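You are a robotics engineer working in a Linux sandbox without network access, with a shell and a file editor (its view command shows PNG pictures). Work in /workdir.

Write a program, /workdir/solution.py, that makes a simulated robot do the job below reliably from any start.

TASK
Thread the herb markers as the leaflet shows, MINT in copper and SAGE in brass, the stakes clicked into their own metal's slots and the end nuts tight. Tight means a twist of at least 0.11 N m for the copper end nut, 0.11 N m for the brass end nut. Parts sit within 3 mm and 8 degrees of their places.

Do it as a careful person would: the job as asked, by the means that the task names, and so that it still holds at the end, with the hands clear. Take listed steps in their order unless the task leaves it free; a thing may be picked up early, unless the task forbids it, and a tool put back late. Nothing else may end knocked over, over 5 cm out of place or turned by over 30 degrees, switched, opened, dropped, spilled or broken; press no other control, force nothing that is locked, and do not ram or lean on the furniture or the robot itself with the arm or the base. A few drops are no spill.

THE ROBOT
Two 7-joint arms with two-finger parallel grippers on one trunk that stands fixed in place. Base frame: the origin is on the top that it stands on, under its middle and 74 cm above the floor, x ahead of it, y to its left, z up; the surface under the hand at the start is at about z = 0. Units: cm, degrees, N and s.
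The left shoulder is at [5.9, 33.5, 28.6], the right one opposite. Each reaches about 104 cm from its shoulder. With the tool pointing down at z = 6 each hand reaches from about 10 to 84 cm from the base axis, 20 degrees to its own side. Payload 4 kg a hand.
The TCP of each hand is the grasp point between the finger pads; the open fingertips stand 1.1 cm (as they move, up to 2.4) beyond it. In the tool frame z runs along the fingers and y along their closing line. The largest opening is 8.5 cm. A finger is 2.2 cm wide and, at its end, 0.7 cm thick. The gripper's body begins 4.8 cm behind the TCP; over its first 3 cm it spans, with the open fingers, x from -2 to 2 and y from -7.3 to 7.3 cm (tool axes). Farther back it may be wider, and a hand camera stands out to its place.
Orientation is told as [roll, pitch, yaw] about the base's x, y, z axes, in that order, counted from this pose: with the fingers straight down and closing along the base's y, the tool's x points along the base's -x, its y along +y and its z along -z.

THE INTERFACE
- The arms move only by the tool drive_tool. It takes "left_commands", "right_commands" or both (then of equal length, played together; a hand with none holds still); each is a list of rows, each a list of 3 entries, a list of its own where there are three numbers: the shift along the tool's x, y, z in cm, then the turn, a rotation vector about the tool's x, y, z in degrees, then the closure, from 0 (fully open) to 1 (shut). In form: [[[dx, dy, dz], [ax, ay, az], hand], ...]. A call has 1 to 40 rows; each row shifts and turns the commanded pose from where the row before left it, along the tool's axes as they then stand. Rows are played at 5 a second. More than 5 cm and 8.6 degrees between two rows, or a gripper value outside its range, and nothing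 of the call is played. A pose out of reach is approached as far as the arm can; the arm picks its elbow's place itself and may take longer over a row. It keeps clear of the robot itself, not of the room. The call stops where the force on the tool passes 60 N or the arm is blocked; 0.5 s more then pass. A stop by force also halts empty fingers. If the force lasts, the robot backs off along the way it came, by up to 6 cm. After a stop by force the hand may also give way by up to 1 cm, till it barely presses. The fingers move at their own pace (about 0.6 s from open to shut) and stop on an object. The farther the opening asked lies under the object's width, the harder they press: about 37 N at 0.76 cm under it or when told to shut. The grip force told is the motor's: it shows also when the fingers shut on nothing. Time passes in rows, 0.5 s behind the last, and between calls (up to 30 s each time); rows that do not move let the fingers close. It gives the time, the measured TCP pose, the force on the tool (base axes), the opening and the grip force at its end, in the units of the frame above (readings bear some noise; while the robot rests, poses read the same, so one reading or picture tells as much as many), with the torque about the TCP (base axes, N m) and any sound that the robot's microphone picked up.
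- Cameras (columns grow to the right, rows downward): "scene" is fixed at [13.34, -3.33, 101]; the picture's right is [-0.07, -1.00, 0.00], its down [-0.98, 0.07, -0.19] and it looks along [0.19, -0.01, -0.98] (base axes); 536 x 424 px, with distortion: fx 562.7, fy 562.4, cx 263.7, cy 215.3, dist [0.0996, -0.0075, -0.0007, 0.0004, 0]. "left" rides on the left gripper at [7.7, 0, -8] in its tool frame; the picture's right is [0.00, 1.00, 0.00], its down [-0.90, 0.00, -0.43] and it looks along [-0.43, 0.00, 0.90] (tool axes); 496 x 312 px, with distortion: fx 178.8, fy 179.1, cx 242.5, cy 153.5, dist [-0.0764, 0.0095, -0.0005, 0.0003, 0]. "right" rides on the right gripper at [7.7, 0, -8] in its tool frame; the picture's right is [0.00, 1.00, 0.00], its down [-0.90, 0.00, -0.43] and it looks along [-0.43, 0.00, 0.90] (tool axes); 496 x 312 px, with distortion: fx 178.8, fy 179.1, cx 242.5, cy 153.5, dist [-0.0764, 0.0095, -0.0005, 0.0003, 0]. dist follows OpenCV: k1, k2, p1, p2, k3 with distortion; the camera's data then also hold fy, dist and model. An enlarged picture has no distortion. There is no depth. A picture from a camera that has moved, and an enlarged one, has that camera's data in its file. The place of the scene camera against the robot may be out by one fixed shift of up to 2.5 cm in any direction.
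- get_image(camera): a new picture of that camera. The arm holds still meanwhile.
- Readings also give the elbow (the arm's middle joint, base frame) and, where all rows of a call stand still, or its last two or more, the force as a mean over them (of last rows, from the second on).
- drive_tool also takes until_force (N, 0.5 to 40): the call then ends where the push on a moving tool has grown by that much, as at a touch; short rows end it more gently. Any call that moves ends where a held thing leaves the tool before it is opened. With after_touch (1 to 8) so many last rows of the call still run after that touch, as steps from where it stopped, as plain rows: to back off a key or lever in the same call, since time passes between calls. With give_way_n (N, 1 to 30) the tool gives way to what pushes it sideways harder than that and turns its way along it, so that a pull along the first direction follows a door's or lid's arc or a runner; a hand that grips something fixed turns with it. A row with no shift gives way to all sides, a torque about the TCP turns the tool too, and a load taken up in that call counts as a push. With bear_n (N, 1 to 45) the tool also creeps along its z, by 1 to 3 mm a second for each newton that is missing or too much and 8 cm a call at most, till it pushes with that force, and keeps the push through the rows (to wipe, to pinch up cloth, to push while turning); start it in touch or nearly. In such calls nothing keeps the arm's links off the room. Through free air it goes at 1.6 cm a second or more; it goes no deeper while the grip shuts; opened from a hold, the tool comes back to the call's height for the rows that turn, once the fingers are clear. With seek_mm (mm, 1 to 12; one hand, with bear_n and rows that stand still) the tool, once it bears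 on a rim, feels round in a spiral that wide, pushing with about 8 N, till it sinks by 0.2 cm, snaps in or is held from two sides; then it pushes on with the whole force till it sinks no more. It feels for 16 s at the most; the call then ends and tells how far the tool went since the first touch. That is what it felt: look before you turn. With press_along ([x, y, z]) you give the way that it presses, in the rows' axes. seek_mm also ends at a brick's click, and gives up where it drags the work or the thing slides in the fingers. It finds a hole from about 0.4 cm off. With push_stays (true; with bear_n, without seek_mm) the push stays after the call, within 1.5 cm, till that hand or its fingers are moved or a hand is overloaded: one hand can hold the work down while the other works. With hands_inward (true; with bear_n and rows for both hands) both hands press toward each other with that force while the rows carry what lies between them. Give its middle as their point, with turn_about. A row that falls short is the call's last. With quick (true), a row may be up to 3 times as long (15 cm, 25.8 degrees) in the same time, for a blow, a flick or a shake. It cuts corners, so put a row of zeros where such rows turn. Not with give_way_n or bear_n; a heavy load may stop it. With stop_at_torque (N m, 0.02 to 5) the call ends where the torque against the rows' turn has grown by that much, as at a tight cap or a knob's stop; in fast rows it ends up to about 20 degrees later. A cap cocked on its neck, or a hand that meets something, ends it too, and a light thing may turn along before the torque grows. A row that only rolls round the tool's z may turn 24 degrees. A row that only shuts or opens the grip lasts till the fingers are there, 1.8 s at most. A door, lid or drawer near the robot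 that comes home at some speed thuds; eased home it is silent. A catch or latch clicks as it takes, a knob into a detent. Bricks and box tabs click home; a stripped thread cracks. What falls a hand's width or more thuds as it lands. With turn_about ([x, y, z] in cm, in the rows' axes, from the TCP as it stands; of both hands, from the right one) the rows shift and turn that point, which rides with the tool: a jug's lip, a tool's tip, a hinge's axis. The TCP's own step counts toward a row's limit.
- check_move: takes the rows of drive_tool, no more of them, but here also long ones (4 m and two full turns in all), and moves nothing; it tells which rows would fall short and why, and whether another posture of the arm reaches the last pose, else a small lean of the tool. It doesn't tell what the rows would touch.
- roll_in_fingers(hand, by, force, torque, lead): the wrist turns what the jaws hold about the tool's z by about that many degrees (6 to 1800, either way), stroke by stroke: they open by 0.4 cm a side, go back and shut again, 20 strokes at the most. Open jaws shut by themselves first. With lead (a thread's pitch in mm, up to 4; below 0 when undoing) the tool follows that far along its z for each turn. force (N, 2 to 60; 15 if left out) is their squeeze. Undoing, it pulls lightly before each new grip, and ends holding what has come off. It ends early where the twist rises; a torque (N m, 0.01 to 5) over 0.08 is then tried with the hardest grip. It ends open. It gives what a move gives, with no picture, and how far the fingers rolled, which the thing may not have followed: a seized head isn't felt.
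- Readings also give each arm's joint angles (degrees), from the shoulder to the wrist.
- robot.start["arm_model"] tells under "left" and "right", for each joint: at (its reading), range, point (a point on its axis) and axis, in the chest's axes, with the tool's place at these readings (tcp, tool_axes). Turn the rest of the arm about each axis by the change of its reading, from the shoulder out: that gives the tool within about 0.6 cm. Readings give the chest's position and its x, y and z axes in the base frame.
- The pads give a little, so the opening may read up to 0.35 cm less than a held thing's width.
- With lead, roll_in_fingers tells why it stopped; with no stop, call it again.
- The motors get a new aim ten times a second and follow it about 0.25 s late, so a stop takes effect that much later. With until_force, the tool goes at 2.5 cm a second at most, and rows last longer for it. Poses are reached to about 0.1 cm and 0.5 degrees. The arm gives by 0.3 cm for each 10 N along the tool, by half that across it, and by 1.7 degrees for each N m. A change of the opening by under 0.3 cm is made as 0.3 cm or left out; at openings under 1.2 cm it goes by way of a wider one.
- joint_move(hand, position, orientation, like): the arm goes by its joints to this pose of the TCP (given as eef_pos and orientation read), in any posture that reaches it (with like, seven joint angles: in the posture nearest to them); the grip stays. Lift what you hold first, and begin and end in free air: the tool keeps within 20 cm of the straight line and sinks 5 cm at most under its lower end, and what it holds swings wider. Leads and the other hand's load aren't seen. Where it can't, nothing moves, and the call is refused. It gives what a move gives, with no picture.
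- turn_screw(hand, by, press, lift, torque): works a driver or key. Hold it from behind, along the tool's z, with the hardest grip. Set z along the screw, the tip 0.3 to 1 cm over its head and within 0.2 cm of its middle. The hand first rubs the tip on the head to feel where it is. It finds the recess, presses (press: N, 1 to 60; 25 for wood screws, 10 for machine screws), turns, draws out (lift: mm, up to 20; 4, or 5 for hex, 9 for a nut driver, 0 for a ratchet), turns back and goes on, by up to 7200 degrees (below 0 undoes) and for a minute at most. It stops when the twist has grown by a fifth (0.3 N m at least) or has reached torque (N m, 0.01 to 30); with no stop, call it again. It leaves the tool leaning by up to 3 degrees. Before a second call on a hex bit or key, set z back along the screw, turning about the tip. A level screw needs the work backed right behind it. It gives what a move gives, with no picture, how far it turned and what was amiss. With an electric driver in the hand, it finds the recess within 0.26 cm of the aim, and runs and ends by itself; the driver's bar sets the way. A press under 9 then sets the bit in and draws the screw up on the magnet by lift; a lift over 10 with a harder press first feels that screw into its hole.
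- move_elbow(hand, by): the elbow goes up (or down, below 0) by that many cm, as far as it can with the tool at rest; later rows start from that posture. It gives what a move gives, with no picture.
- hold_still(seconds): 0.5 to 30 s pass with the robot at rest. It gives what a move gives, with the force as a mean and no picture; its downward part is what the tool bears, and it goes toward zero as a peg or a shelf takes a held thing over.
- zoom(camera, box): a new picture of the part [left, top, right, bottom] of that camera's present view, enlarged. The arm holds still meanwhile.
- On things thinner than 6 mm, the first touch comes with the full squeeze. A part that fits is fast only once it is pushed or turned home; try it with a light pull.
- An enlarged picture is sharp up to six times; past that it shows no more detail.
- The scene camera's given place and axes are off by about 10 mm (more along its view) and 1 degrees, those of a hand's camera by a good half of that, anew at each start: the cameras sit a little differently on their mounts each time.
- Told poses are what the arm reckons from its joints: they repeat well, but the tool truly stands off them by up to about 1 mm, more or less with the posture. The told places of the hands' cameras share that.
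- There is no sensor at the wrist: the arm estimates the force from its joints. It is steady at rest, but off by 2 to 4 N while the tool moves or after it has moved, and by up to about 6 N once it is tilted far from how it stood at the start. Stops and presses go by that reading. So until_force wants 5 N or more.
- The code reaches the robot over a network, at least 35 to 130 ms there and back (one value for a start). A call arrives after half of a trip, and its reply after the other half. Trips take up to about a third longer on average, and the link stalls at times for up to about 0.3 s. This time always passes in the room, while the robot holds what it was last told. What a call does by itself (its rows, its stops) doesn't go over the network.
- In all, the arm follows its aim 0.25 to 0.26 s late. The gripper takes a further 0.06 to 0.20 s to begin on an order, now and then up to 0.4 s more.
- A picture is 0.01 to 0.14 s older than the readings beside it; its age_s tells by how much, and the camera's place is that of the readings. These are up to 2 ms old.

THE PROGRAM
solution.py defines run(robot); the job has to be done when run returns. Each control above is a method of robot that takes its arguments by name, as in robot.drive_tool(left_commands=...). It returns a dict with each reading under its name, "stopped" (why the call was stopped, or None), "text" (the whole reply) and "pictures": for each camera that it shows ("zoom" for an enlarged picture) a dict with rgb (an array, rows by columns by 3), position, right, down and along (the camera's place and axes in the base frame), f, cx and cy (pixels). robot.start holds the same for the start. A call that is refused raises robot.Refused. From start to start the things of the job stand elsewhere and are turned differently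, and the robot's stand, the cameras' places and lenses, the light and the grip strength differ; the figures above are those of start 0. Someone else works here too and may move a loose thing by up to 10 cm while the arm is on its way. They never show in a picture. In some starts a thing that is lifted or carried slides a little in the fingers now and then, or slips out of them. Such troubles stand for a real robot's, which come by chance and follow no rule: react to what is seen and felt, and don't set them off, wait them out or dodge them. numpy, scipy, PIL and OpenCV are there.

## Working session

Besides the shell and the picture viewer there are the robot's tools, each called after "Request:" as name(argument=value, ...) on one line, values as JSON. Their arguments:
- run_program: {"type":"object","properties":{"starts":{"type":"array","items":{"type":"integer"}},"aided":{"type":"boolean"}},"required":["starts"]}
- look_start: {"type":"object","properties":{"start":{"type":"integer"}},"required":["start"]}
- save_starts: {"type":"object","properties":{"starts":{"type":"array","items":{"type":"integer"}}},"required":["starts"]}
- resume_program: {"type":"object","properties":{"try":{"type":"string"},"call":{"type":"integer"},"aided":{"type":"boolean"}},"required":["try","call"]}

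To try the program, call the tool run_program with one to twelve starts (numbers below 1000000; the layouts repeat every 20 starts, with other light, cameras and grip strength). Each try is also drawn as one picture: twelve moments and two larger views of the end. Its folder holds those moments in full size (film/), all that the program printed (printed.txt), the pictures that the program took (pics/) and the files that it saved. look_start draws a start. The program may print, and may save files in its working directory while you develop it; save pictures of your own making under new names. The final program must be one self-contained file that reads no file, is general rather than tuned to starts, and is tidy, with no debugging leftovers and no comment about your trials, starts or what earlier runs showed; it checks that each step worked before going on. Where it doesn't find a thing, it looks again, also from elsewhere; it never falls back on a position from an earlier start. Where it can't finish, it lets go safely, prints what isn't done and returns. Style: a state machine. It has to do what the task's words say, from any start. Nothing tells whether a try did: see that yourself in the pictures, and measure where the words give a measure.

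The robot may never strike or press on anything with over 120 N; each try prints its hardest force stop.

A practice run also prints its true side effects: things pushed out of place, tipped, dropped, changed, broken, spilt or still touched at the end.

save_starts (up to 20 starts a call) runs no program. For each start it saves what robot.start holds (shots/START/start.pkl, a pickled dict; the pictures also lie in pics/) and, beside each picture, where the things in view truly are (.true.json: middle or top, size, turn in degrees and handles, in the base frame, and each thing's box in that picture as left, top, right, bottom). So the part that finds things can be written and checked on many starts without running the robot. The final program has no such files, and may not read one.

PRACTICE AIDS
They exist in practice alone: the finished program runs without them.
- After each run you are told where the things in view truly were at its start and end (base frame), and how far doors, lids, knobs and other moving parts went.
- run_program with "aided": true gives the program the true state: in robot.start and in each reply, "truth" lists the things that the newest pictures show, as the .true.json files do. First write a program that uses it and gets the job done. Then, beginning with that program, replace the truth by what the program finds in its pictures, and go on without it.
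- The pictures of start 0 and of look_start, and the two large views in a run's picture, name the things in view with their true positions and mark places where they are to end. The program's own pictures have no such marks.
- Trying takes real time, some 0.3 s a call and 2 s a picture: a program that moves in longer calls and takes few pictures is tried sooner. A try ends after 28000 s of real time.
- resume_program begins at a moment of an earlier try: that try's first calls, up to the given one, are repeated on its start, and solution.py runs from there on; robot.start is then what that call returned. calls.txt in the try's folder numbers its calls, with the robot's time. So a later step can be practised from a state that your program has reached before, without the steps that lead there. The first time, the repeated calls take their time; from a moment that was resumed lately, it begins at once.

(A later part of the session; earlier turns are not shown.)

```bash
cd /workdir && cat t58.py t59.py off.py lib.py dev/x_drop.py dev/x_ds.py dev/x_dp.py; cat dev/d_view.py
```

```text
from lib import *
import sys,re
ims=[]
for p in sorted(glob.glob(f'/workdir/runs/{sys.argv[1]}_start*')):
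    L=open(p+'/trace.txt').read().split('\n'); drops=[]; n=0
    for l in L:
        m=re.match(r'  #(\d+) ',l)
        if m: n=int(m[1])
        if 'FORCED' in l: drops.append((n,l.split()[2]))
    d=readlog(p.split('/')[-1])
    for n,metal in drops:
        l=next(l for l in d['log'] if l['n']>n); t=next((t for t in l['truth'] if t['name'].startswith(metal+' marker')),None)
        if t is None: print(p,n,'not in view'); continue
        v=View(l['pic'],Eye(l['mount']),l['tool']); v.eye.error=l['eye']; c=np.array(t['centre'])
        im=cv2.resize(ortho(v,c[0]-12,c[0]+12,c[1]-12,c[1]+12,c[2],.1),(240,240)); cv2.putText(im,f"{p[-2:]}@{n} {metal[:2]} z{c[2]:.1f}",(2,12),0,.45,(255,255,255),1); ims.append(im)
print(t)
while len(ims)%5: ims.append(ims[0]*0)
cv2.imwrite('v/m.png',np.vstack([np.hstack(ims[i:i+5]) for i in range(0,len(ims),5)]))
# detection of dropped stakes in all logged views of a run
from off import *
import re,time
def true_axis(t):
    a=np.radians(t.get('tilt',90)); return np.array(t['centre']),t['yaw'],t.get('tilt')
for p in sorted(glob.glob(f'/workdir/runs/{sys.argv[1]}_start*')):
    run=p.split('/')[-1]; L=open(p+'/trace.txt').read().split('\n'); d=readlog(run); ims={l['n']:l for l in d['log']}; n=0; out=[]; seen=False
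    for l in L:
        m=re.match(r'  #(\d+) ',l)
        if m: n=int(m[1])
        if l.startswith('=='): metal=l.split(': ')[-1].split(' ')[0]
        if 'FORCED' in l: seen=True; out.append(f'\n  drop@{n}')
        if seen and 'take_in' in l:
            t=next((t for t in ims[n]['truth'] if t['name'].startswith(metal+' marker')),None)
            out.append(('Y' if f"'{metal}'" in l else 'n') if t else ('k' if f"'{metal}'" in l else '-'))
        if seen and 'locate_stake' in l:
            t=next((t for t in ims[n]['truth'] if t['name'].startswith(metal+' marker')),None)
            if 'None' in l: out.append(f'[None@{n}]')
            else:
                F=ims[n]['drawn'][-1][1]; e=carry(F,2.1*Z)-t['centre']; out.append(f"[{n} e{np.linalg.norm(e[:2]):.1f},{e[2]:.1f} t{angle_between(F[:3,2],Z)-t.get('tilt',90):.0f} s{angle_between(F[:3,1],Z):.0f}]")
        if 'SETBACK' in l and 'forced' not in l: out.append('X')
    print(run,' '.join(out))
# offline restore of a logged moment on the kinematic mock
from mock import *
import sys
src=open('/workdir/dev/x_log.py').read(); exec(src[src.index('def restore'):src.index('def wrap_state')])
def offline(run,n,only=()):
    V,d=runlog(run,only); m=pickle.loads(d['marks'][n]); R=Mock(0); R.start['arm_model']=d['fixed']['model']
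    R.st.update(m.get('readings',{})); R.start.update(m.get('readings',{})); j=Job(R); restore(j,m,d['fixed']); R.arms=j.rig.arms
    return j,V,m
# offline helpers (dev only)
import glob, pickle, os
for f in sorted(glob.glob('/workdir/dev/[a-w]_*.py')): exec(compile(open(f).read(),f,'exec'))
from montage import montage
np.set_printoptions(precision=2,suppress=True,linewidth=170)
def bgr(a): return np.ascontiguousarray(np.clip(a,0,255).astype(np.uint8)[...,::-1])
def ortho(v,x0,x1,y0,y1,z=0,res=.25):
    xs=np.arange(x1,x0,-res); ys=np.arange(y1,y0,-res); P=grid(xs,ys,[z]).reshape(len(xs),len(ys),3)
    im=bgr(v.colours(P,v.rgb)); at=v.project(P); loc=carry(inverse(v.frame),P)
    im[~((at>=0)&(at<v.size)).all(-1)|(loc[...,2]<.35*np.linalg.norm(loc,axis=-1))]=0
    for x in range(int(np.ceil(x0/10))*10,int(x1),10): cv2.line(im,(0,int((x1-x)/res)),(8,int((x1-x)/res)),(0,0,255)); cv2.putText(im,str(x),(8,int((x1-x)/res)+3),0,.35,(0,0,255))
    for y in range(int(np.ceil(y0/10))*10,int(y1),10): cv2.line(im,(int((y1-y)/res),im.shape[0]-1),(int((y1-y)/res),im.shape[0]-30),(0,0,255)); cv2.putText(im,str(y),(int((y1-y)/res)+1,im.shape[0]-3),0,.35,(0,0,255))
    return im
def load(path):
    d=pickle.load(open(path,'rb')); eyes={h:Eye(next((inverse(l['tool'])@camera_pose(l['pic']) for l in d['log'] if l['hand']==h),np.eye(4))) for h in HANDS}; d['eyes']=eyes; d['views']={}
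    for l in d['log']:
        v=View(l['pic'],eyes[l['hand']],l['tool'],[s.moved(l['tool']) for s in hand_screens(l['gap'])]); v.hand=l['hand']; v.tag=l['tag']; v.gap=l['gap']
        d['views'].setdefault(l['tag'],[]).append(v)
    return d
def overlay(v,shape,frame,col=(0,255,0),im=None,k=1):
    if im is None: im=cv2.resize(bgr(v.rgb),None,fx=k,fy=k,interpolation=cv2.INTER_CUBIC)
    _,at,n=shape.drawn(frame,v)
    for p in at: cv2.circle(im,tuple(np.round(((p+.5)*k-.5)*16).astype(int)),14,col,-1,cv2.LINE_AA,4)
    return im
def crop(v,im,P,half,k=1,out=200):
    c=(v.project(np.array(P))+.5)*k-.5; h=half*v.scale(P)*k; s=out/(2*h)
    return cv2.warpAffine(im,np.array([[s,0,out/2-c[0]*s],[0,s,out/2-c[1]*s]]),(out,out),flags=cv2.INTER_AREA)
def dims(make,p0,items,iters=3,reach=.06,names=None):
    """items: (frame, views, freedom, eye). alternates pose fits with a joint linear step on the dimensions."""
    p=np.array(p0,float)
    for it in range(iters):
        S=make(p); H=np.eye(len(p))*10; g=np.zeros(len(p)); q=[]
        for item in items:
            fr,views,free,eye=item
            fr,a=fit(S,fr,views,free,(reach,reach*.7),eye=eye); item[0]=fr; q.append(a); Js=[];rs=[];ws=[]
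            for v in views:
                px=max(reach*v.scale(fr[:3,3]),2); pts,n,t,c,off=edges_near(S,fr,v,px)
                if len(pts)<5: continue
                f=lambda P,F=fr:(v.project(carry(F,P))*n).sum(1); base=f(pts); cols=[]; e=carry(inverse(fr),v.place); P0=S.outline(e)[0]
                idx=[np.argmin(np.linalg.norm(P0-x,axis=1)) for x in pts]
                for k in range(len(p)):
                    P1=make(p+1e-5*np.eye(len(p))[k]).outline(e)[0]
                    cols.append((f(P1[idx])-base)/1e-5 if len(P1)==len(P0) else base*0)
                cols+=[(f(pts,fr@nudge(1e-5*e6))-base)/1e-5 for e6 in np.eye(6)]
                if eye:
                    e0=eye.error
                    for e6 in np.eye(6): eye.error=e0@nudge(1e-5*e6); cols.append((f(pts)-base)/1e-5)
                    eye.error=e0
                Js.append(np.column_stack(cols)); rs.append(off); ws.append(c/(1+(off/(px/2))**2)**2)
            J=np.vstack(Js); r=np.concatenate(rs); w=np.concatenate(ws); A=(J.T*w)@J; b=(J.T*w)@r; n_=len(p)
            sp=np.array(list(free)+([.8,.8,.8,1,1,1] if eye else []))*np.resize([1,1,1]+[np.pi/180]*3,J.shape[1]-n_)
            Bi=np.linalg.inv(A[n_:,n_:]+np.diag(sp**-2.)); H+=A[:n_,:n_]-A[:n_,n_:]@Bi@A[n_:,:n_]; g+=b[:n_]-A[:n_,n_:]@Bi@b[n_:]
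        p=p+np.linalg.solve(H,g); print(np.array2string(p,precision=3),'agree',np.round(np.mean(q),2),np.round(np.min(q),2))
    return p
def loadall(ss=(0,1,3,4,5,6,7,8,9)):
    E=pickle.load(open('/workdir/data/eyes.pkl','rb')); D={}
    for s in ss:
        D[s]=load(f'/workdir/data/{s}.pkl')
        for h in HANDS: D[s]['eyes'][h].error=E[s][h]
    return D

def start_views(s,d):
    st=pickle.load(open(f'/workdir/shots/{s}/start.pkl','rb')); out=[]
    st=d['start']
    for h in HANDS:
        T=pose(Rotation.from_euler("xyz",st[h+"_orientation"],degrees=True).as_matrix()@DOWN,st[h+"_eef_pos"])
        out.append(View(st['pictures'][h],d['eyes'][h],T,[b.moved(T) for b in hand_screens(8.5)]))
    return out
def parts_of(d): return {k:t for k,t in d['truth'].items() if ('bead' in k or 'glass' in k or 'nut' in k) and 'board' not in k}
def readlog(run):
    p=f'/workdir/runs/{run}/'; d=pickle.load(open(p+'log.pkl','rb')) if os.path.exists(p+'log.pkl') else dict(log=[])
    if os.path.exists(p+'stream.pkl'):
        f=open(p+'stream.pkl','rb')
        try:
            while 1: d['log'].append(pickle.load(f))
        except (EOFError,pickle.UnpicklingError): pass
    return d
def runlog(run,only=None):
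    d=readlog(run); V={}
    for l in d['log']:
        if only is not None and l['n'] not in only: continue
        e=Eye(l['mount']); e.error=l['eye']; v=View(l['pic'],e,l['tool'],[s.moved(l['tool']) for s in hand_screens(l['gap'])]); v.hand=l['hand']; v.log=l; V[l['n']]=v
    return V,d
def tf(F): return f'{F[:3,3]} z{F[:3,2]} head {heading(F[:3,0]):.1f}'
def delta(F,F2): d=inverse(F)@F2; return np.r_[d[:3,3],np.degrees(Rotation.from_matrix(d[:3,:3]).as_rotvec())]


# ======== dev: forced drops
import random
class DR: left={}; rng=None
_travel=Rig.travel
def carry_to(self,goal,posture):
    rig,h=self.rig,self.hand; key=(len(self.steps),self.hold.width<1)
    if DR.rng is None: DR.rng=random.Random(int(abs(self.bench.jig[0,3])*1000))
    if key not in DR.left: DR.left[key]=1 if DR.rng.random()<(DROP_STAKE if not self.step.kind else DROP_PART) else 0
    if DR.left[key]:
        DR.left[key]-=1; stops=[rig.joints(h),*rig.route(h,rig.joints(h),posture),posture]
        f=DR.rng.random()*(len(stops)-1); k=int(f); mid=stops[k]+(f-k)*(stops[k+1]-stops[k])
        for s in stops[1:k+1]+[mid]: rig.turn_joints(h,rig.joints(h),s)
        say('  FORCED DROP',self.describe(self.step),'at',tf(self.held_pose()))
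        rig.grip(h,self.hold.width+1.5); rig.call('hold_still',seconds=2); rig.grip(h,0); self.setbacks-=1
        raise Setback('forced drop')
    rig.travel(h,goal,posture); self.check_hold()
Job.carry_to=carry_to
DROP_STAKE,DROP_PART=0.6,0.0
STEPS[2:]=[]
DROP_STAKE,DROP_PART=0.0,0.8


# ---------------------------------------------------------------- pictures

def camera_pose(picture):
    return pose(np.column_stack([picture[k] for k in ("right", "down", "along")]), picture["position"])


class Eye:
    """A camera's mount: the place in the tool frame that the robot tells, and how far it truly sits off that."""

    def __init__(self, mount=np.eye(4)):
        self.mount, self.error = mount, np.eye(4)


class View:
    """A picture with its camera, the pose of the tool that bears it, and the blocks that hide things in it."""

    def __init__(self, picture, eye, tool, screens=()):
        self.rgb = np.asarray(picture["rgb"], np.float32)
        self.smooth = cv2.GaussianBlur(self.rgb, (0, 0), 0.8)
        self.size = np.array(self.rgb.shape[1::-1])
        self.focal = np.array([picture["f"], picture.get("fy", picture["f"])], float)
        self.centre = np.array([picture["cx"], picture["cy"]], float)
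        self.lens = np.array(picture.get("dist", np.zeros(5)), float)
        self.eye, self.tool, self.told, self.screens = eye, tool, tool @ eye.mount, list(screens)

    @property
    def frame(self):
        return self.told @ self.eye.error

    @property
    def place(self):
        return self.frame[:3, 3]

    def pixels(self, local):
        """Where points given in the camera's own axes fall in the picture."""
        flat = local[..., :2] / np.maximum(local[..., 2:], 1e-3)
        if self.lens.any():
            k1, k2, p1, p2, k3 = self.lens
            x, y = flat[..., 0], flat[..., 1]
            r2 = x * x + y * y
            flat = flat * (1 + r2 * (k1 + r2 * (k2 + r2 * k3)))[..., None] + np.stack(
                [2 * p1 * x * y + p2 * (r2 + 2 * x * x), p1 * (r2 + 2 * y * y) + 2 * p2 * x * y], axis=-1)
        return flat * self.focal + self.centre

    def project(self, points):
        return self.pixels(carry(inverse(self.frame), points))

    def scale(self, point):
        """Pixels to a cm at a point."""
        return self.focal[0] / max(carry(inverse(self.frame), point)[2], 1.0)

    def frames(self, points):
        at = self.project(points)
        return ((at >= 1) & (at <= self.size - 2)).all(axis=-1)

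    def shows(self, points):
        shown = self.frames(points)
        for screen in self.screens:
            shown &= ~screen.hides(self.place, points)
        return shown

    def colours(self, points, image=None):
        return sample(self.smooth if image is None else image, self.project(points))


def sample(image, at):
    """The image's values at an array of pixel places."""
    rows = np.clip(at, -1e4, 1e4).astype(np.float32).reshape(-1, at.shape[-2], 2)
    values = cv2.remap(image, rows, None, cv2.INTER_LINEAR, borderMode=cv2.BORDER_REPLICATE)
    return values.reshape(at.shape[:-1] + image.shape[2:])


def from_above(view, low, high, height, cm_per_pixel):
    """The same picture as the camera would have taken it looking straight down on a patch of a level plane."""
    xs, ys = np.arange(high[0], low[0], -cm_per_pixel), np.arange(high[1], low[1], -cm_per_pixel)
    plane = grid(xs, ys, [height]).reshape(len(xs), len(ys), 3)
    blur = 0.45 * cm_per_pixel * view.scale(plane.mean(axis=(0, 1)))
    source = cv2.GaussianBlur(view.rgb, (0, 0), blur) if blur > 0.5 else view.rgb
    x, y, z = view.place
    picture = {"rgb": view.colours(plane, source), "f": (z - height) / cm_per_pixel,
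               "cx": (high[1] - y) / cm_per_pixel, "cy": (high[0] - x) / cm_per_pixel}
    out = View(picture, Eye(), pose(np.column_stack([-Y, -X, -Z]), view.place))
    out.plane, out.seen = plane, view.shows(plane)
    return out


def shrunk(view, point, half, cm_per_pixel):
    """A small square picture round a point, taken as if the camera faced it."""
    count = int(half / cm_per_pixel)
    far = np.linalg.norm(point - view.place)
    axes = swing(view.frame[:3, 2], point - view.place) @ view.frame[:3, :3]
    steps = np.arange(-count, count + 1) * cm_per_pixel
    plane = (point + grid(steps, steps) @ axes[:, 1::-1].T).reshape(len(steps), len(steps), 3)
    blur = 0.45 * cm_per_pixel * view.scale(point)
    source = cv2.GaussianBlur(view.rgb, (0, 0), blur) if blur > 0.5 else view.rgb
    picture = {"rgb": view.colours(plane, source), "f": far / cm_per_pixel, "cx": count, "cy": count}
    out = View(picture, Eye(), pose(axes, view.place), view.screens)
    out.seen = view.frames(plane)
    return out
```

```bash
cd /workdir && cat dev/c_room.py dev/f_rig.py
```

```text
# ---------------------------------------------------------------- room to move in

class Block:
    """A box with rounded edges; with zero sides it is a capsule or a ball."""

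    def __init__(self, frame, half, radius=0.0):
        self.frame, self.half, self.radius = frame, np.array(half, float), radius

    @classmethod
    def between(cls, low, high, frame=np.eye(4), radius=0.0):
        low, high = np.array(low, float), np.array(high, float)
        return cls(frame @ pose(place=(low + high) / 2), np.abs(high - low) / 2, radius)

    @classmethod
    def capsule(cls, a, b, radius):
        a, b = np.array(a, float), np.array(b, float)
        return cls(pose(swing(Z, b - a), (a + b) / 2), (0, 0, np.linalg.norm(b - a) / 2), radius)

    def moved(self, frame):
        return Block(frame @ self.frame, self.half, self.radius)

    def distance(self, points):
        over = np.abs((points - self.frame[:3, 3]) @ self.frame[:3, :3]) - self.half
        return np.linalg.norm(np.maximum(over, 0), axis=-1) + np.minimum(over.max(axis=-1), 0) - self.radius

    def hides(self, eye, points):
        """Which of the points lie behind or in this block as seen from the eye."""
        back, half = inverse(self.frame), self.half + self.radius
        start = carry(back, eye)
        rays = carry(back, points) - start
        rays[np.abs(rays) < 1e-9] = 1e-9
        a, b = (-half - start) / rays, (half - start) / rays
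        enters, leaves = np.minimum(a, b).max(axis=-1), np.maximum(a, b).min(axis=-1)
        return (enters < leaves) & (enters < 1) & (leaves > 0)


OPEN = 8.5
PAD_HALF, PAD_THICK = 1.1, 0.75
PALM = -4.8
CAMERA = np.array([7.7, 0.0, -8.0])


def fingertip(gap):
    """How far the fingertips stand beyond the TCP at an opening."""
    return 5.7 * np.sqrt(1 - (gap / 11.4 - 0.105) ** 2) - 3.28


def hand_balls(gap):
    """The hand as rows of x, y, z and radius in the tool frame."""
    tip, inner = fingertip(gap), gap / 2
    pad = grid(np.linspace(-PAD_HALF, PAD_HALF, 5), (inner, inner + PAD_THICK),
               tip - np.array([0, 0.4, 0.9, 1.5, 2.2, 3.0]), [0.0])
    knuckle, elbow = np.array([0, inner + 1.1, tip - 4.3, 1.1]), np.array([0, 4.6 + 0.15 * gap, -6.5, 1.5])
    link = np.linspace(knuckle, elbow, 4)
    half = np.vstack([pad, link + (0.7, 0, 0, 0), link - (0.7, 0, 0, 0),
                      [(0, 1.2, -6.9, 2.1), (0, 3.4, -7.5, 2.1), (6.0, 2.4, -15.7, 2.8)]])
    body = [(8.4, 0, -9.9, 2.4), (5.5, 0, -11, 2.0), (-3.6, 0, -10.5, 2.2), (0, 0, -11.5, 4.1)]
    wrist = [(0, 0, z, 4.6) for z in (-16, -21, -26)]
    return np.vstack([half, half * (1, -1, 1, 1), body, wrist])


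def hand_blocks(gap):
    """The hand and wrist as an obstacle for the other arm."""
    tip, outer = fingertip(gap), gap / 2 + PAD_THICK
    return [Block.between((-PAD_HALF, -outer, tip), (PAD_HALF, outer, tip - 3.5)),
            Block.between((-1, -outer - 1.5, tip - 4.2), (1, outer + 1.5, -5), radius=1.0),
            Block.between((-1, -6.3, -5.5), (1, 6.3, -9), radius=1.0),
            Block.between((0, -2.5, -10), (8.4, 2.5, -16), radius=2.5), Block.capsule((0, 0, -11), (0, 0, -31), 5)]


def hand_screens(gap):
    """Blocks that cover what the hand hides from its own camera."""
    tip, inner = fingertip(gap), gap / 2
    blocks = [Block.between((-2.1, -7.5, -10), (2.1, 7.5, PALM + 0.1))]
    for side in (1, -1):
        blocks += [Block.between((-1.17, side * (inner + 0.04), tip + 0.07), (1.17, side * (inner + 0.9), tip - 3.8)),
                   Block.between((-2.0, side * (inner - 0.1), tip - 3.7), (2.0, side * (inner + 4.5), PALM))]
    return blocks


def clearance(balls, blocks):
    """The least distance from rows of balls (the last two axes) to any of the blocks."""
    gaps = [(block.distance(balls[..., :3]) - balls[..., 3]).min(axis=-1) for block in blocks]
    return np.min(gaps, axis=0) if gaps else np.full(balls.shape[:-2], 99.0)


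def place_balls(frames, balls):
    frames = np.asarray(frames).reshape(-1, 4, 4)
    centres = balls[:, :3] @ frames[:, :3, :3].transpose(0, 2, 1) + frames[:, None, :3, 3]
    return np.concatenate([centres, np.broadcast_to(balls[:, 3:], centres.shape[:2] + (1,))], axis=-1)


def arm_balls(arm, joints):
    """The outer half of the upper arm, the forearm and the wrist, for rows of joint angles."""
    elbows, wrists, _ = arm.forward(joints)
    upper = np.linspace((arm.shoulder + elbows) / 2, elbows, 4, axis=1)
    centres = np.concatenate([upper, np.linspace(elbows, wrists, 7, axis=1)[:, 1:]], axis=1)
    return np.concatenate([centres, np.full(centres.shape[:2] + (1,), 5.5)], axis=-1)


TABLE = Block.between((-60, -150, -20), (150, 150, 0))
TRUNK = [Block.capsule((-2, 0, 0), (-2, 0, 110), 4.0), Block.between((-10, -4.5, 0), (7, 4.5, 13))]


# ---------------------------------------------------------------- moving and looking

class Setback(Exception):
    """A step did not work; it may be tried again."""


class Refusal(Setback):
    """The robot would not carry out a call."""


class OutOfReach(Setback):
    """An arm has no pose for what it is to do."""


SWIVELS = np.arange(-50.0, 81.0, 10.0)
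NO_LOAD = np.zeros((0, 4))


class Rig:
    """The robot with its last readings, the poses it was told to hold and the things around it."""

    def __init__(self, robot):
        self.robot, self.state = robot, robot.start
        chest = pose(np.array(self.state["chest axes"]).T, self.state["chest position"])
        self.arms = {h: Arm(self.state["arm_model"][h], chest) for h in HANDS}
        self.eyes = {h: Eye(inverse(self.tool(h)) @ camera_pose(self.state["pictures"][h])) for h in HANDS}
        self.aims = {h: self.tool(h) for h in HANDS}
        self.closures = dict.fromkeys(HANDS, 0.0)
        self.loads = dict.fromkeys(HANDS, NO_LOAD)
        self.met = {h: [] for h in HANDS}
        self.things, self.screens, self.sounds = {}, [], ""
        self.lenses = {h: self.view(h, self.state["pictures"][h]) for h in HANDS}

    def call(self, name, **arguments):
        try:
            self.state = {**self.state, **getattr(self.robot, name)(**arguments)}
        except self.robot.Refused as refusal:
            raise Refusal(f"{name} was refused: {refusal}") from refusal
        self.sounds += "".join(line for line in self.state["text"].splitlines() if line.startswith("heard"))
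        return self.state

    def check_for_drop(self):
        if "left the tool" in str(self.state["stopped"]):
            raise Setback("it has slipped out of the fingers")

    def tool(self, hand):
        turned = Rotation.from_euler("xyz", self.state[f"{hand}_orientation"], degrees=True)
        return pose(turned.as_matrix() @ DOWN, self.state[f"{hand}_eef_pos"])

    def joints(self, hand):
        return np.array(self.state[f"{hand}_joint angles"], float)

    def gap(self, hand):
        return float(self.state[f"{hand}_finger_gap"])

    def force(self, hand):
        return np.array(self.state[f"{hand}_wrist_force"], float)

    # --- what is in the way

    def robot_blocks(self, hand, with_load=False):
        """The trunk, both arms' feet and the other arm."""
        other = OTHER[hand]
        arm, tool = self.arms[other], self.tool(other)
        elbow, wrist, _ = (a[0] for a in arm.forward(self.joints(other)))
        feet = [Block.capsule(a.shoulder * (1, 1, 0), a.shoulder, 5.5) for a in self.arms.values()]
        limbs = [Block.capsule(arm.shoulder, elbow, 6), Block.capsule(elbow, wrist, 6)]
        load = [Block(pose(place=ball[:3]), (0, 0, 0), ball[3]) for ball in self.loads[other]]
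        return TRUNK + feet + limbs + [block.moved(tool) for block in hand_blocks(self.gap(other)) + load * with_load]

    def blocks(self, but=()):
        return [block for name, blocks in self.things.items() if name not in but for block in blocks]

    def hand_room(self, hand, tools, gap=None, but=(), load=None):
        """The least clearance of the hand and its load at each of the tool poses."""
        balls = hand_balls(self.gap(hand) if gap is None else gap)
        balls = place_balls(tools, np.vstack([balls, self.loads[hand] if load is None else load]))
        return np.minimum(clearance(balls, self.blocks(but)), clearance(balls, self.robot_blocks(hand, True)) - 0.3)

    def arm_room(self, hand, joints):
        return clearance(arm_balls(self.arms[hand], joints), self.blocks() + self.robot_blocks(hand))

    def line_room(self, hand, start, goal):
        """The least clearance of the hand on a straight move without a turn."""
        return self.hand_room(hand, np.linspace(start, goal, 9)).min()

    def posture(self, hand, tools):
        """The best joint angles for the first of the poses that serve for all of them, and their cost."""
        arm = self.arms[hand]
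        options = np.stack([arm.postures(tool, SWIVELS) for tool in tools])
        slack = arm.slack(options).min(axis=0)
        room = self.arm_room(hand, options.reshape(-1, 7)).reshape(len(tools), -1).min(axis=0)
        jumps = np.abs(options - options[0]).max(axis=(0, 2))
        lift, twist = options[..., 1].min(axis=0), options[..., 5].min(axis=0)
        fit = (slack >= (10, 6, 10, 2.5, 10, 5, 10)).all(axis=1) & (room > 1) & (jumps < 100) & (twist > 12)
        fit &= carry(tools[0], -arm.links[2] * Z)[0] > -3
        cost = (np.maximum(1 - slack / (30, 20, 30, 10, 30, 20, 40), 0) ** 2).sum(axis=1) * 3
        cost += ((SWIVELS - 25) / 50) ** 2 + np.maximum(1 - room / 6, 0)
        cost += np.maximum(1 - lift / 15, 0) + np.maximum(1 - twist / 35, 0)
        cost += np.abs(options[0] - self.joints(hand)).max(axis=1) / 300
        cost += sum(3 * (np.abs(options - joints)[..., :6].max(axis=2).min(axis=0) < 20) for joints in self.met[hand])
        best = int(np.argmin(np.where(fit, cost, np.inf)))
        return (options[0, best], float(cost[best])) if fit[best] else (None, np.inf)

    # --- moves

    def settle(self, hand, aim):
        """Keeps the commanded pose unless the tool has ended elsewhere."""
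        tool = self.tool(hand)
        near = np.linalg.norm(tool[:3, 3] - aim[:3, 3]) < 0.1 and turn_between(tool, aim) < 0.45
        self.aims[hand] = aim if near else tool

    def drive(self, hand, rows, **options):
        self.call("drive_tool", **{f"{hand}_commands": rows}, **options)

    def rest_rows(self, hand, count):
        return [[[0.0] * 3, [0.0] * 3, self.closures[hand]]] * count

    def glide(self, hand, goal, step=2.5, **options):
        """A straight move; tells whether it got there."""
        start = self.aims[hand]
        shift = goal[:3, 3] - start[:3, 3]
        twist = Rotation.from_matrix(start[:3, :3].T @ goal[:3, :3]).as_rotvec()
        count = int(np.clip(np.ceil(max(np.linalg.norm(shift) / step, np.degrees(np.linalg.norm(twist)) / 6)), 1, 40))
        axes = start[:3, :3] @ Rotation.from_rotvec(np.outer(np.arange(count) / count, twist)).as_matrix()
        self.drive(hand, [[(shift @ a / count).tolist(), np.degrees(twist / count).tolist(), self.closures[hand]]
                          for a in axes], **options)
        self.settle(hand, goal)
        tool = self.tool(hand)
        return not self.state["stopped"] and np.linalg.norm(tool[:3, 3] - goal[:3, 3]) < 0.4

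    def go(self, hand, goal, step=2.5):
        """A straight move through free air; if the arm meets something, it goes back and shuns that posture."""
        start = self.aims[hand]
        if not self.glide(hand, goal, step) and (self.state["stopped"] or not self.glide(hand, goal, step)):
            self.check_for_drop()
            reason = self.state["stopped"] or "out of reach"
            self.met[hand].append(self.joints(hand))
            self.glide(hand, start, step)
            raise Setback(f"the {hand} hand did not get to its goal: {reason}")

    def grip(self, hand, gap):
        self.closures[hand] = float(np.clip(1 - gap / OPEN, 0, 1))
        self.drive(hand, self.rest_rows(hand, 1))
        return self.gap(hand)

    def room(self, hand, joints):
        """The least clearance of the arm, its hand and its load, and the TCP's place, for rows of joint angles."""
        tools = self.arms[hand].forward(joints)[2]
        return np.minimum(self.hand_room(hand, tools), self.arm_room(hand, joints)), tools[:, :3, 3]

    def path_is_free(self, hand, start, end, margin):
        """Whether the arm can turn its joints evenly from one posture to another; near a tight end it needs less room."""
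        room, places = self.room(hand, np.linspace(start, end, 8 + int(np.abs(end - start).max() / 2)))
        ramps = [room[k] - 0.3 + np.linalg.norm(places - places[k], axis=1) * margin / 8 for k in (0, -1)]
        return bool((room >= np.minimum(np.minimum(*ramps), margin)).all())

    def waypoints(self, hand, start, end):
        """Free postures that a way may lead through: above its ends, high on the arm's own side, and strewn round these."""
        arm = self.arms[hand]
        tools = [shifted(frame, Z * max(height - frame[2, 3], 3))
                 for height in (14, 22, 30, 38) for frame in arm.forward(np.linspace(start, end, 3))[2]]
        tools += [pose(downward(yaw), (32, 17 * arm.side, 34)) for yaw in (0, 90, -90, 180)]
        stops = [stop for stop, _ in (self.posture(hand, [tool]) for tool in tools) if stop is not None]
        seeds = np.array([start, end] * 3 + stops)
        strewn = seeds + np.random.default_rng(0).normal(size=(12, *seeds.shape)) * np.linspace(6, 30, 12)[:, None, None]
        stops = np.vstack([*stops, *strewn])
        room, places = self.room(hand, stops)
        handy = (arm.slack(stops).min(axis=1) > 2.5) & (stops[:, 1::2].min(axis=1) > 6)
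        return stops[handy & (room > 2.8) & (np.abs(places - (30, 0, 25)) < (25, 48, 25)).all(axis=1)]

    def route(self, hand, start, end):
        """The postures to pass through between two others. A leg is only tested once the shortest way needs it."""
        if self.path_is_free(hand, start, end, 2.5):
            return []
        stops = np.vstack([start, self.waypoints(hand, start, end), end])
        last = len(stops) - 1
        for margin in (2.5, 1.2):
            lengths, free = np.abs(stops[:, None] - stops).max(axis=-1) + 25, set()
            for _ in range(400):
                before, way = dijkstra(lengths, indices=0, return_predecessors=True)[1], [last]
                while way[0] > 0:
                    way.insert(0, before[way[0]])
                if way[0] < 0:
                    break
                untested = set(zip(way, way[1:])) - free
                if not untested:
                    return stops[way[1:-1]]
                leg = min(untested, key=lambda leg: (leg[0] != 0, leg[1] != last))
                if self.path_is_free(hand, stops[leg[0]], stops[leg[1]], margin):
                    free.add(leg)
                else:
                    lengths[leg] = lengths[leg[::-1]] = np.inf
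        self.met[hand].append(end)
        raise OutOfReach(f"there is no free way for the {hand} arm")

    def joint_move(self, hand, goal, posture):
        """Gives the reason if the move was stopped."""
        angles = Rotation.from_matrix(goal[:3, :3] @ DOWN).as_euler("xyz", degrees=True)
        self.call("joint_move", hand=hand, position=goal[:3, 3].tolist(), orientation=angles.tolist(), like=posture.tolist())
        self.settle(hand, goal)
        return self.state["stopped"]

    def turn_joints(self, hand, start, end, goal=None):
        """Turns the joints evenly, in stages so short that the robot has no cause to choose another way."""
        tools = self.arms[hand].forward(np.linspace(start, end, 21))[2]
        goal, places = tools[-1] if goal is None else goal, tools[:, :3, 3]
        stray = np.linalg.norm(places - np.linspace(places[0], places[-1], 21), axis=1).max()
        if stray < 14 and min(places[0, 2], places[-1, 2]) - places[:, 2].min() < 3.5:
            try:
                reason = self.joint_move(hand, goal, end)
            except Refusal:
                if np.abs(end - start).max() < 15:
                    raise
            else:
                if not reason:
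                    return
                self.check_for_drop()
                self.met[hand] += [self.joints(hand), end]
                self.joint_move(hand, tools[0], start)
                raise Setback(f"the {hand} arm did not get to its goal: {reason}")
        self.turn_joints(hand, start, (start + end) / 2)
        self.turn_joints(hand, (start + end) / 2, end, goal)

    def travel(self, hand, goal, posture=None):
        """Takes the tool to a pose, round whatever is in the way."""
        posture = self.posture(hand, [goal])[0] if posture is None else posture
        if posture is None:
            raise OutOfReach(f"the {hand} arm cannot reach its goal")
        for stop in self.route(hand, self.joints(hand), posture):
            self.turn_joints(hand, self.joints(hand), stop)
        self.turn_joints(hand, self.joints(hand), posture, goal)

    def park(self, hand):
        """Takes a hand to its own side, out of the other's way."""
        place = (40, 40 * self.arms[hand].side, 32)
        if np.linalg.norm(self.tool(hand)[:3, 3] - place) > 3:
            goals = [pose(downward(yaw), place) for yaw in range(0, 360, 30)]
            self.travel(hand, min(goals, key=lambda goal: self.posture(hand, [goal])[1]))

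    def choose(self, hand, options):
        """Of options given as a cost and tool poses, the cheapest that the arm reaches: its poses and a posture."""
        best = (np.inf, None, None)
        for cost, tools in sorted(options, key=lambda option: option[0]):
            if cost >= best[0]:
                break
            posture, strain = self.posture(hand, tools)
            best = min(best, (cost + strain, tools, posture), key=lambda row: row[0])
        if best[1] is None:
            raise OutOfReach(f"the {hand} arm finds no pose for its next move")
        return best[1:]

    # --- pictures

    def view(self, hand, picture):
        tool = self.tool(hand)
        fingers = [screen.moved(tool) for screen in hand_screens(self.gap(hand))]
        return View(picture, self.eyes[hand], tool, fingers + self.robot_blocks(hand) + self.screens)

    def look_round(self, hand):
        return self.view(hand, self.call("get_image", camera=hand)["pictures"][hand])

    def look(self, hand, points, spare=0.0):
        """An enlarged picture that takes in the points with so many cm to spare."""
        lens, points = self.lenses[hand], np.atleast_2d(points)
        local = carry(inverse(self.tool(hand) @ lens.eye.mount @ lens.eye.error), points)
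        at = np.clip(lens.pixels(local), 0, lens.size)
        extent = np.ptp(at, axis=0) + 2 * spare * lens.focal[0] / max(np.linalg.norm(local, axis=1).min(), 1.0)
        size = lens.size * np.clip((extent / lens.size).max(), 1 / 6, 1)
        corner = np.clip((at.min(axis=0) + at.max(axis=0) - size) / 2, 0, lens.size - size)
        box = [int(round(v)) for v in (*corner, *(corner + size))]
        return self.view(hand, self.call("zoom", camera=hand, box=box)["pictures"]["zoom"])

    @staticmethod
    def viewpoint(target, distance, yaw, lean=0.0, aside=0.0):
        """The tool pose from which the camera sees a target clear of the fingers."""
        rotation = downward(yaw, lean)
        return pose(rotation, np.asarray(target) - rotation @ (CAMERA + distance * unit((-0.2, 0, 1)) + aside * Y))

    def take_vantage(self, hand, target, distance, lean=0.0, asides=(0,), shunned=()):
        """Goes where the camera sees a target, unlike the shunned poses; gives the poses that are so far aside."""
        self.park(OTHER[hand])
        options, around = [], target + 1.2 * grid((-1, 1), (-1, 1), (0, 0.7))
        for yaw, more, farther in itertools.product(range(0, 360, 45), (0, 15, -15, 30, -30), (0, 6)):
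            tools = [self.viewpoint(target, distance + farther, yaw, lean + more, aside) for aside in asides]
            if self.line_room(hand, tools[0], tools[-1]) > 2:
                hidden = np.mean([np.any([screen.hides(carry(tool, CAMERA), around)
                                          for screen in self.screens + self.robot_blocks(hand)], axis=0) for tool in tools])
                repeats = sum(turn_between(tools[0], tool) < 60 for tool in shunned)
                options.append((abs(more) / 30 + farther / 4 + 6 * hidden + 2 * repeats, tools))
        tools, posture = self.choose(hand, options)
        self.travel(hand, tools[0], posture)
        return tools
```

```bash
cd /workdir && python3 t58.py 023 && python3 t59.py 023 && cat dev/x_log.py | head -120
```

```text
{'name': 'copper marker stake', 'centre': [26.8, -9.3, 0.8], 'size': [1.8, 1.8, 16.6], 'yaw': 92.0, 'tilt': 94, 'foot_top_z': [-1.0, 2.7]}
023_start60 
  drop@49 n n n n n n Y [74 e0.1,0.1 t-2 s70] 
  drop@94 n n n n Y [115 e0.1,-0.1 t-1 s119] [157 e0.0,0.0 t0 s1] 
  drop@165 Y [174 e0.0,0.1 t-4 s124] 
  drop@194 Y [204 e0.1,0.1 t-1 s63] X Y [211 e0.1,0.1 t-0 s63] X Y [218 e0.4,-0.7 t-3 s67] X Y [225 e0.1,0.2 t-4 s63] X n n Y [238 e0.1,0.2 t-1 s63] X Y [245 e32.3,-0.5 t-3 s116] X Y [252 e0.1,0.1 t-1 s64] X Y [260 e0.1,0.1 t-0 s64] X Y [None@268] Y [275 e0.1,0.1 t-0 s63] X
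023_start61 
  drop@49 Y [58 e0.1,0.2 t-1 s37] X Y [65 e0.1,0.2 t-0 s37] X Y [72 e0.1,0.2 t-0 s37] X Y [79 e0.1,0.2 t-0 s37] X n n n n n n Y [None@102] n
023_start62 
  drop@51 Y [60 e0.2,-0.3 t11 s16] [104 e0.1,0.1 t-0 s1] 
  drop@112 n n n n n n n n Y [139 e51.2,-1.9 t10 s63] X Y [147 e51.3,-2.0 t9 s77] X Y [155 e51.2,-1.9 t9 s73] X Y [163 e51.2,-2.0 t9 s77] X
023_start63 
  drop@49 Y [58 e0.1,0.3 t-1 s3] X n Y [67 e0.1,0.1 t0 s6] X Y [74 e0.0,0.1 t0 s7] X Y [82 e0.0,0.1 t-3 s2] X Y [89 e0.1,0.1 t0 s7] X Y [96 e0.0,0.1 t-3 s35] X Y [104 e0.0,0.1 t-1 s3] X Y [112 e0.0,0.1 t0 s7] X Y [120 e0.0,0.1 t-2 s36] X Y [128 e0.1,0.1 t0 s7] X Y [136 e0.0,0.1 t-3 s1] X
023_start64 
  drop@63 n Y [75 e0.2,-1.2 t13 s3] X n n Y [86 e0.3,-1.2 t13 s6] X n Y [97 e0.3,-1.1 t12 s4] X Y [105 e0.3,-1.1 t11 s2] X Y [113 e0.3,-1.3 t12 s1] X Y [None@121] n n
023_start65 
  drop@49 Y [58 e0.0,0.1 t-1 s22] X Y [65 e0.1,0.0 t-3 s4] X n Y [76 e0.1,-0.0 t-3 s2] X Y [83 e0.1,0.0 t-3 s4] X Y [91 e0.1,0.1 t-3 s3] X n n n n n n
023_start66 
  drop@62 Y [72 e0.1,-0.0 t-1 s21] X Y [80 e0.1,0.2 t-2 s21] X Y [89 e0.1,0.1 t-1 s19] X Y [96 e0.1,0.2 t-2 s4] X Y [104 e0.1,0.4 t-7 s3] X Y [111 e0.1,0.1 t-1 s11] X Y [118 e0.1,0.3 t-1 s31] X Y [126 e0.1,0.3 t-7 s4] X n n n n
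023_start67 
  drop@62 n Y [76 e0.1,0.3 t-3 s56] [122 e0.0,0.0 t0 s1] 
  drop@130 n n Y [143 e0.1,-0.1 t-2 s116] X n n n n n n n n n
023_start68 
  drop@49 Y [58 e0.0,-0.0 t-0 s27] 
  drop@82 Y [93 e1.5,0.8 t-4 s14] X Y [108 e0.0,0.1 t-3 s6] X n Y [118 e0.1,0.2 t-1 s43] X Y [125 e0.1,0.2 t-0 s43] X Y [133 e0.1,0.1 t-0 s49] X Y [141 e0.0,0.1 t-0 s45] X n n n n n


# ======== dev harness
import pickle, time, traceback, zlib, base64
np.set_printoptions(precision=2,suppress=True,linewidth=200)
class D:
    n=0; log=[]; truth={}; state=''; job=None; out=None; marks={}; fixed={}; last=[]
def say(*a):
    print(*a,file=D.out); D.out.flush()
def delta(F,F2): d=inverse(F)@F2; return np.r_[d[:3,3],np.degrees(Rotation.from_matrix(d[:3,:3]).as_rotvec())]
def near_truth(p):
    ts=[t for t in D.last if 'centre' in t and 'board' not in t['name'] and 'stake' not in t['name']]
    if not ts: return ''
    t=min(ts,key=lambda t:np.linalg.norm(np.array(t['centre'])-p)); return f"[truth {t['name']} err {p-np.array(t['centre'])} yaw {t.get('yaw')}]"
def flush():
    for l in D.log: pickle.dump(l,D.stream)
    D.log.clear(); D.stream.flush()
_call=Rig.call
def call(self,name,**k):
    D.n+=1; c0=time.process_time()
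    try: r=_call(self,name,**k)
    except Setback as e: say(f'  #{D.n} {name} REFUSED {e} {k}'); D.n-=1; raise
    h=k.get('hand') or k.get('camera') or ('left' if 'left_commands' in k else 'right')
    if name in('zoom','get_image'):
        D.last=r.get('truth') or []
        pic=dict(r['pictures']['zoom' if name=='zoom' else h]); pic['rgb']=np.asarray(pic['rgb'],np.uint8)
        flush(); D.log.append(dict(tag=f'{D.n}_{D.state}',n=D.n,hand=h,pic=pic,tool=self.tool(h),gap=self.gap(h),joints=self.joints(h),eye=self.eyes[h].error,mount=self.eyes[h].mount,truth=r.get('truth')))
        say(f'  #{D.n} {name} {h}')
    else:
        extra=[l for l in r['text'].split('\n') if l and not l.startswith(('left_','right_','chest','time_s','left joints','right joints','truth'))]
        o={a:(np.round(b,2).tolist() if not isinstance(b,str) else b) for a,b in k.items() if a not in('left_commands','right_commands','hand','position','orientation','like')}
        T=self.tool(h); say(f"  #{D.n} t={r['time_s']:.0f} {name} {h} {o or ''} -> {T[:3,3]} z{T[:3,2]} yaw {heading(-T[:3,0]):.0f} gap {self.gap(h)} F{self.force(h)}",' | '.join(extra)[:300])
    return r
Rig.call=call
def snapshot(j,state):
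    r,b=j.rig,j.bench
    if b.jig is None or j.uncalibrated: return
    D.fixed.update(model=r.state['arm_model'],cloth=b.cloths[0].outside.astype(np.float16),leaflet=b.leaflet[0].frame,mounts={h:r.eyes[h].mount for h in HANDS})
    sp=[dict(place=s.place,tint=s.tint,faintness=s.faintness,kind=s.kind and s.kind.name,frame=s.frame,looks=list(s.looks),grasps=list(s.grasps)) for s in b.spots+([j.spot] if j.spot else [])]
    if D.n not in D.marks or state not in('RECOVER','WITHDRAW'): D.marks[D.n]=pickle.dumps(dict(state=state,readings={k:v for k,v in r.state.items() if k not in('pictures','text','truth','arm_model')},eyes={h:r.eyes[h].error for h in HANDS},met=r.met,aims=r.aims,closures=r.closures,loads=r.loads,jig=b.jig,boards=b.boards,stakes=b.stakes,
        stacks={m:[k.name for k in ks] for m,ks in b.stacks.items()},spots=sp,spot=(b.spots.index(j.spot) if j.spot in b.spots else -1) if j.spot else None,steps=len(j.steps),
        hold=j.hold and vars(j.hold),job={k:v for k,v in vars(j).items() if isinstance(v,(int,float,str,np.ndarray,dict,type(None))) and k not in('hold','spot')},failed=j.failed.name))
def restore(j,m,fixed):
    r,b=j.rig,j.bench; K={k.name:k for k in KINDS}
    for h in HANDS: r.eyes[h].error=m['eyes'][h]; r.eyes[h].mount=fixed['mounts'][h]
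    r.met=m.get('met',r.met); r.aims,r.closures,r.loads,b.jig,b.boards,b.stakes=[m[k] for k in('aims','closures','loads','jig','boards','stakes')]
    b.stacks={a:[K[n] for n in ks] for a,ks in m['stacks'].items()}
    b.leaflet=[Block(fixed['leaflet'],(10,21,15.3),.5)]; b.back_wall=[Block.between((carry(fixed['leaflet'],(-10,0,-15.3))[0]+18,-150,0),(150,150,150))]; H=Heaps.__new__(Heaps); H.corner=HIGH+12; H.outside=fixed['cloth'].astype(float); b.cloths=[H]
    sp=[]
    for d in m['spots']:
        s=Spot(d['place'],d['tint']); s.kind=K.get(d['kind']); s.faintness=d.get('faintness',0); s.frame,s.looks,s.grasps=d['frame'],d['looks'],d['grasps']; sp.append(s)
    b.spots=sp[:-1] if m['spot'] is not None else sp; j.spot=None if m['spot'] is None else sp[m['spot']]
    j.steps=j.steps[len(j.steps)-m['steps']:]; j.uncalibrated=[]; vars(j).update(m['job']); j.failed=State[m['failed']]
    if m['hold']: j.hold=Hold.__new__(Hold); vars(j.hold).update(m['hold'])
    b.publish()
def wrap_state(name):
    f=getattr(Job,name)
    def g(self):
        D.state=name; D.job=self; snapshot(self,name.upper()); c=time.process_time()
        say(f"== {name.upper()} after #{D.n} t={self.rig.state['time_s']:.0f} :",self.describe(self.step) if self.steps else '')
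        try: return f(self)
        except Setback as e: say('  SETBACK',e); raise
        finally:
            if time.process_time()-c>3: say(f'  cpu {time.process_time()-c:.1f}')
    setattr(Job,name,g)
for s_ in State:
    if s_ is not State.END: wrap_state(s_.name.lower())
def spy(name,tell,owner=None):
    f=getattr(owner,name) if owner else globals()[name]
    def g(*a,**k):
        r=f(*a,**k)
        try: say('   ',name+':',tell(r,*a,**k))
        except Exception as e: say('   ',name,'spy failed',repr(e))
        return r
    setattr(owner,name,g) if owner else globals().__setitem__(name,g)
_fit=fit
def fit(*a,**k):
    r=_fit(*a,**k); D.share=r[1]; return r
_best_fit=best_fit
def best_fit(*a,**k):
    r=_best_fit(*a,**k); D.share=r[1]; return r
def drawn(shape,F):
    if D.log and F is not None: D.log[-1].setdefault('drawn',[]).append((next(n for n in('JIG','STAKE','GLASS','NUT','CUBE') if globals()[n] is shape),F))
    return ''
def tf(F): return f'{F[:3,3]} z{F[:3,2]} head {heading(F[:3,0]):.1f}'
spy('settle_eye',lambda r,views,jig:'None' if r is None else f'{tf(r)} eye {delta(np.eye(4),views[0].eye.error)}')
spy('recognise',lambda r,v,p,t,fl:f'{p} floors {fl} -> '+('None '+near_truth(p) if r is None else f'{r[0].name} {tf(r[1])} level {r[2]} {near_truth(r[1][:3,3])}'+drawn(r[0].shape,r[1])))
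spy('follow',lambda r,k,F,v,*a:f'share {D.share:.2f} '+('None' if r is None else f'moved {r[:3,3]-F[:3,3]} {wrap(heading(r[:3,0])-heading(F[:3,0])):.1f} {near_truth(r[:3,3])}'+drawn(k.shape,r)))
spy('in_fingers',lambda r,k,F,v,*a:'None' if r is None else f'agree {agreement(k.shape,r,v):.2f} held {(inverse(v.tool)@r)[:3,3]} z{(inverse(v.tool)@r)[:3,2]} change {v.tool[:3,:3].T@(r-F)[:3,3]} {turn_between(r,F):.1f} {near_truth(r[:3,3])}'+drawn(k.shape,r))
for n_ in('offered_stake','hanging_stake'): spy(n_,lambda r,F,v,*a:f'share {D.share:.2f} '+('None' if r is None else f'change {delta(F,r)} foot moved {carry(r,-BLADE*Z)-carry(F,-BLADE*Z)}'+drawn(STAKE,r)))
spy('locate_stake',lambda r,m,g,v:'None' if r is None else f'{tf(r)} moved {r[:3,3]-g[:3,3]}'+drawn(STAKE,r))
spy('on_axis',lambda r,k,F,v,*a:f'share {D.share:.2f} '+('None' if r is None else f'off {delta(F,r)} {near_truth(r[:3,3])}'+drawn(k.shape if k else STAKE,r)))
spy('plan_grasp',lambda r,rig,h,s:f'{h} '+('None' if r is None else f'cost {r.cost:.1f} tool z{r.tool[:3,2]} y{r.tool[:3,1]} opening {r.opening:.1f} held {r.held[:3,3]} z{r.held[:3,2]}'))
spy('track_jig',lambda r,b,v:f'moved {r} share {D.share:.2f} {tf(b.jig)}'+drawn(JIG,b.jig),Bench)
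spy('take_in',lambda r,b,v,m,h:f'stakes { {k:f[:3,3] for k,f in b.stakes.items()} } spots '+' '.join(f"({s.place[0]:.0f},{s.place[1]:.0f} {(s.kind or min(KINDS,key=lambda k:k.unlike(s.tint))).name[:2]}{'!' if s.kind else ''})" for s in b.spots),Bench)
spy('find_fixtures',lambda r,b,*a:f'jig {tf(b.jig)} boards {[tf(f) for f in b.boards.values()]} leaflet {b.leaflet[0].frame[:3,3]}',Bench)
RESUME=None
def run(robot):
    D.out=open('trace.txt','w'); D.stream=open('stream.pkl','wb')
    try:
        if RESUME:
            n,m,fixed=pickle.loads(zlib.decompress(base64.b64decode(RESUME))); m=pickle.loads(m); D.n=n+2
            pics={h:robot.get_image(camera=h) for h in HANDS}
            robot.start={'arm_model':fixed['model'],**robot.start,**pics['right'],'pictures':{h:pics[h]['pictures'][h] for h in HANDS}}
            job=Job(robot); restore(job,m,fixed); job.run(State[m['state']])
        else: Job(robot).run()
    except Exception: traceback.print_exc(file=D.out); raise
    finally:
        flush(); say('peak MB',__import__('resource').getrusage(0).ru_maxrss//1000,'cpu',round(time.process_time())); D.out.close(); pickle.dump(dict(log=D.log,marks=D.marks,fixed=D.fixed,truth={}),open('log.pkl','wb'))
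```

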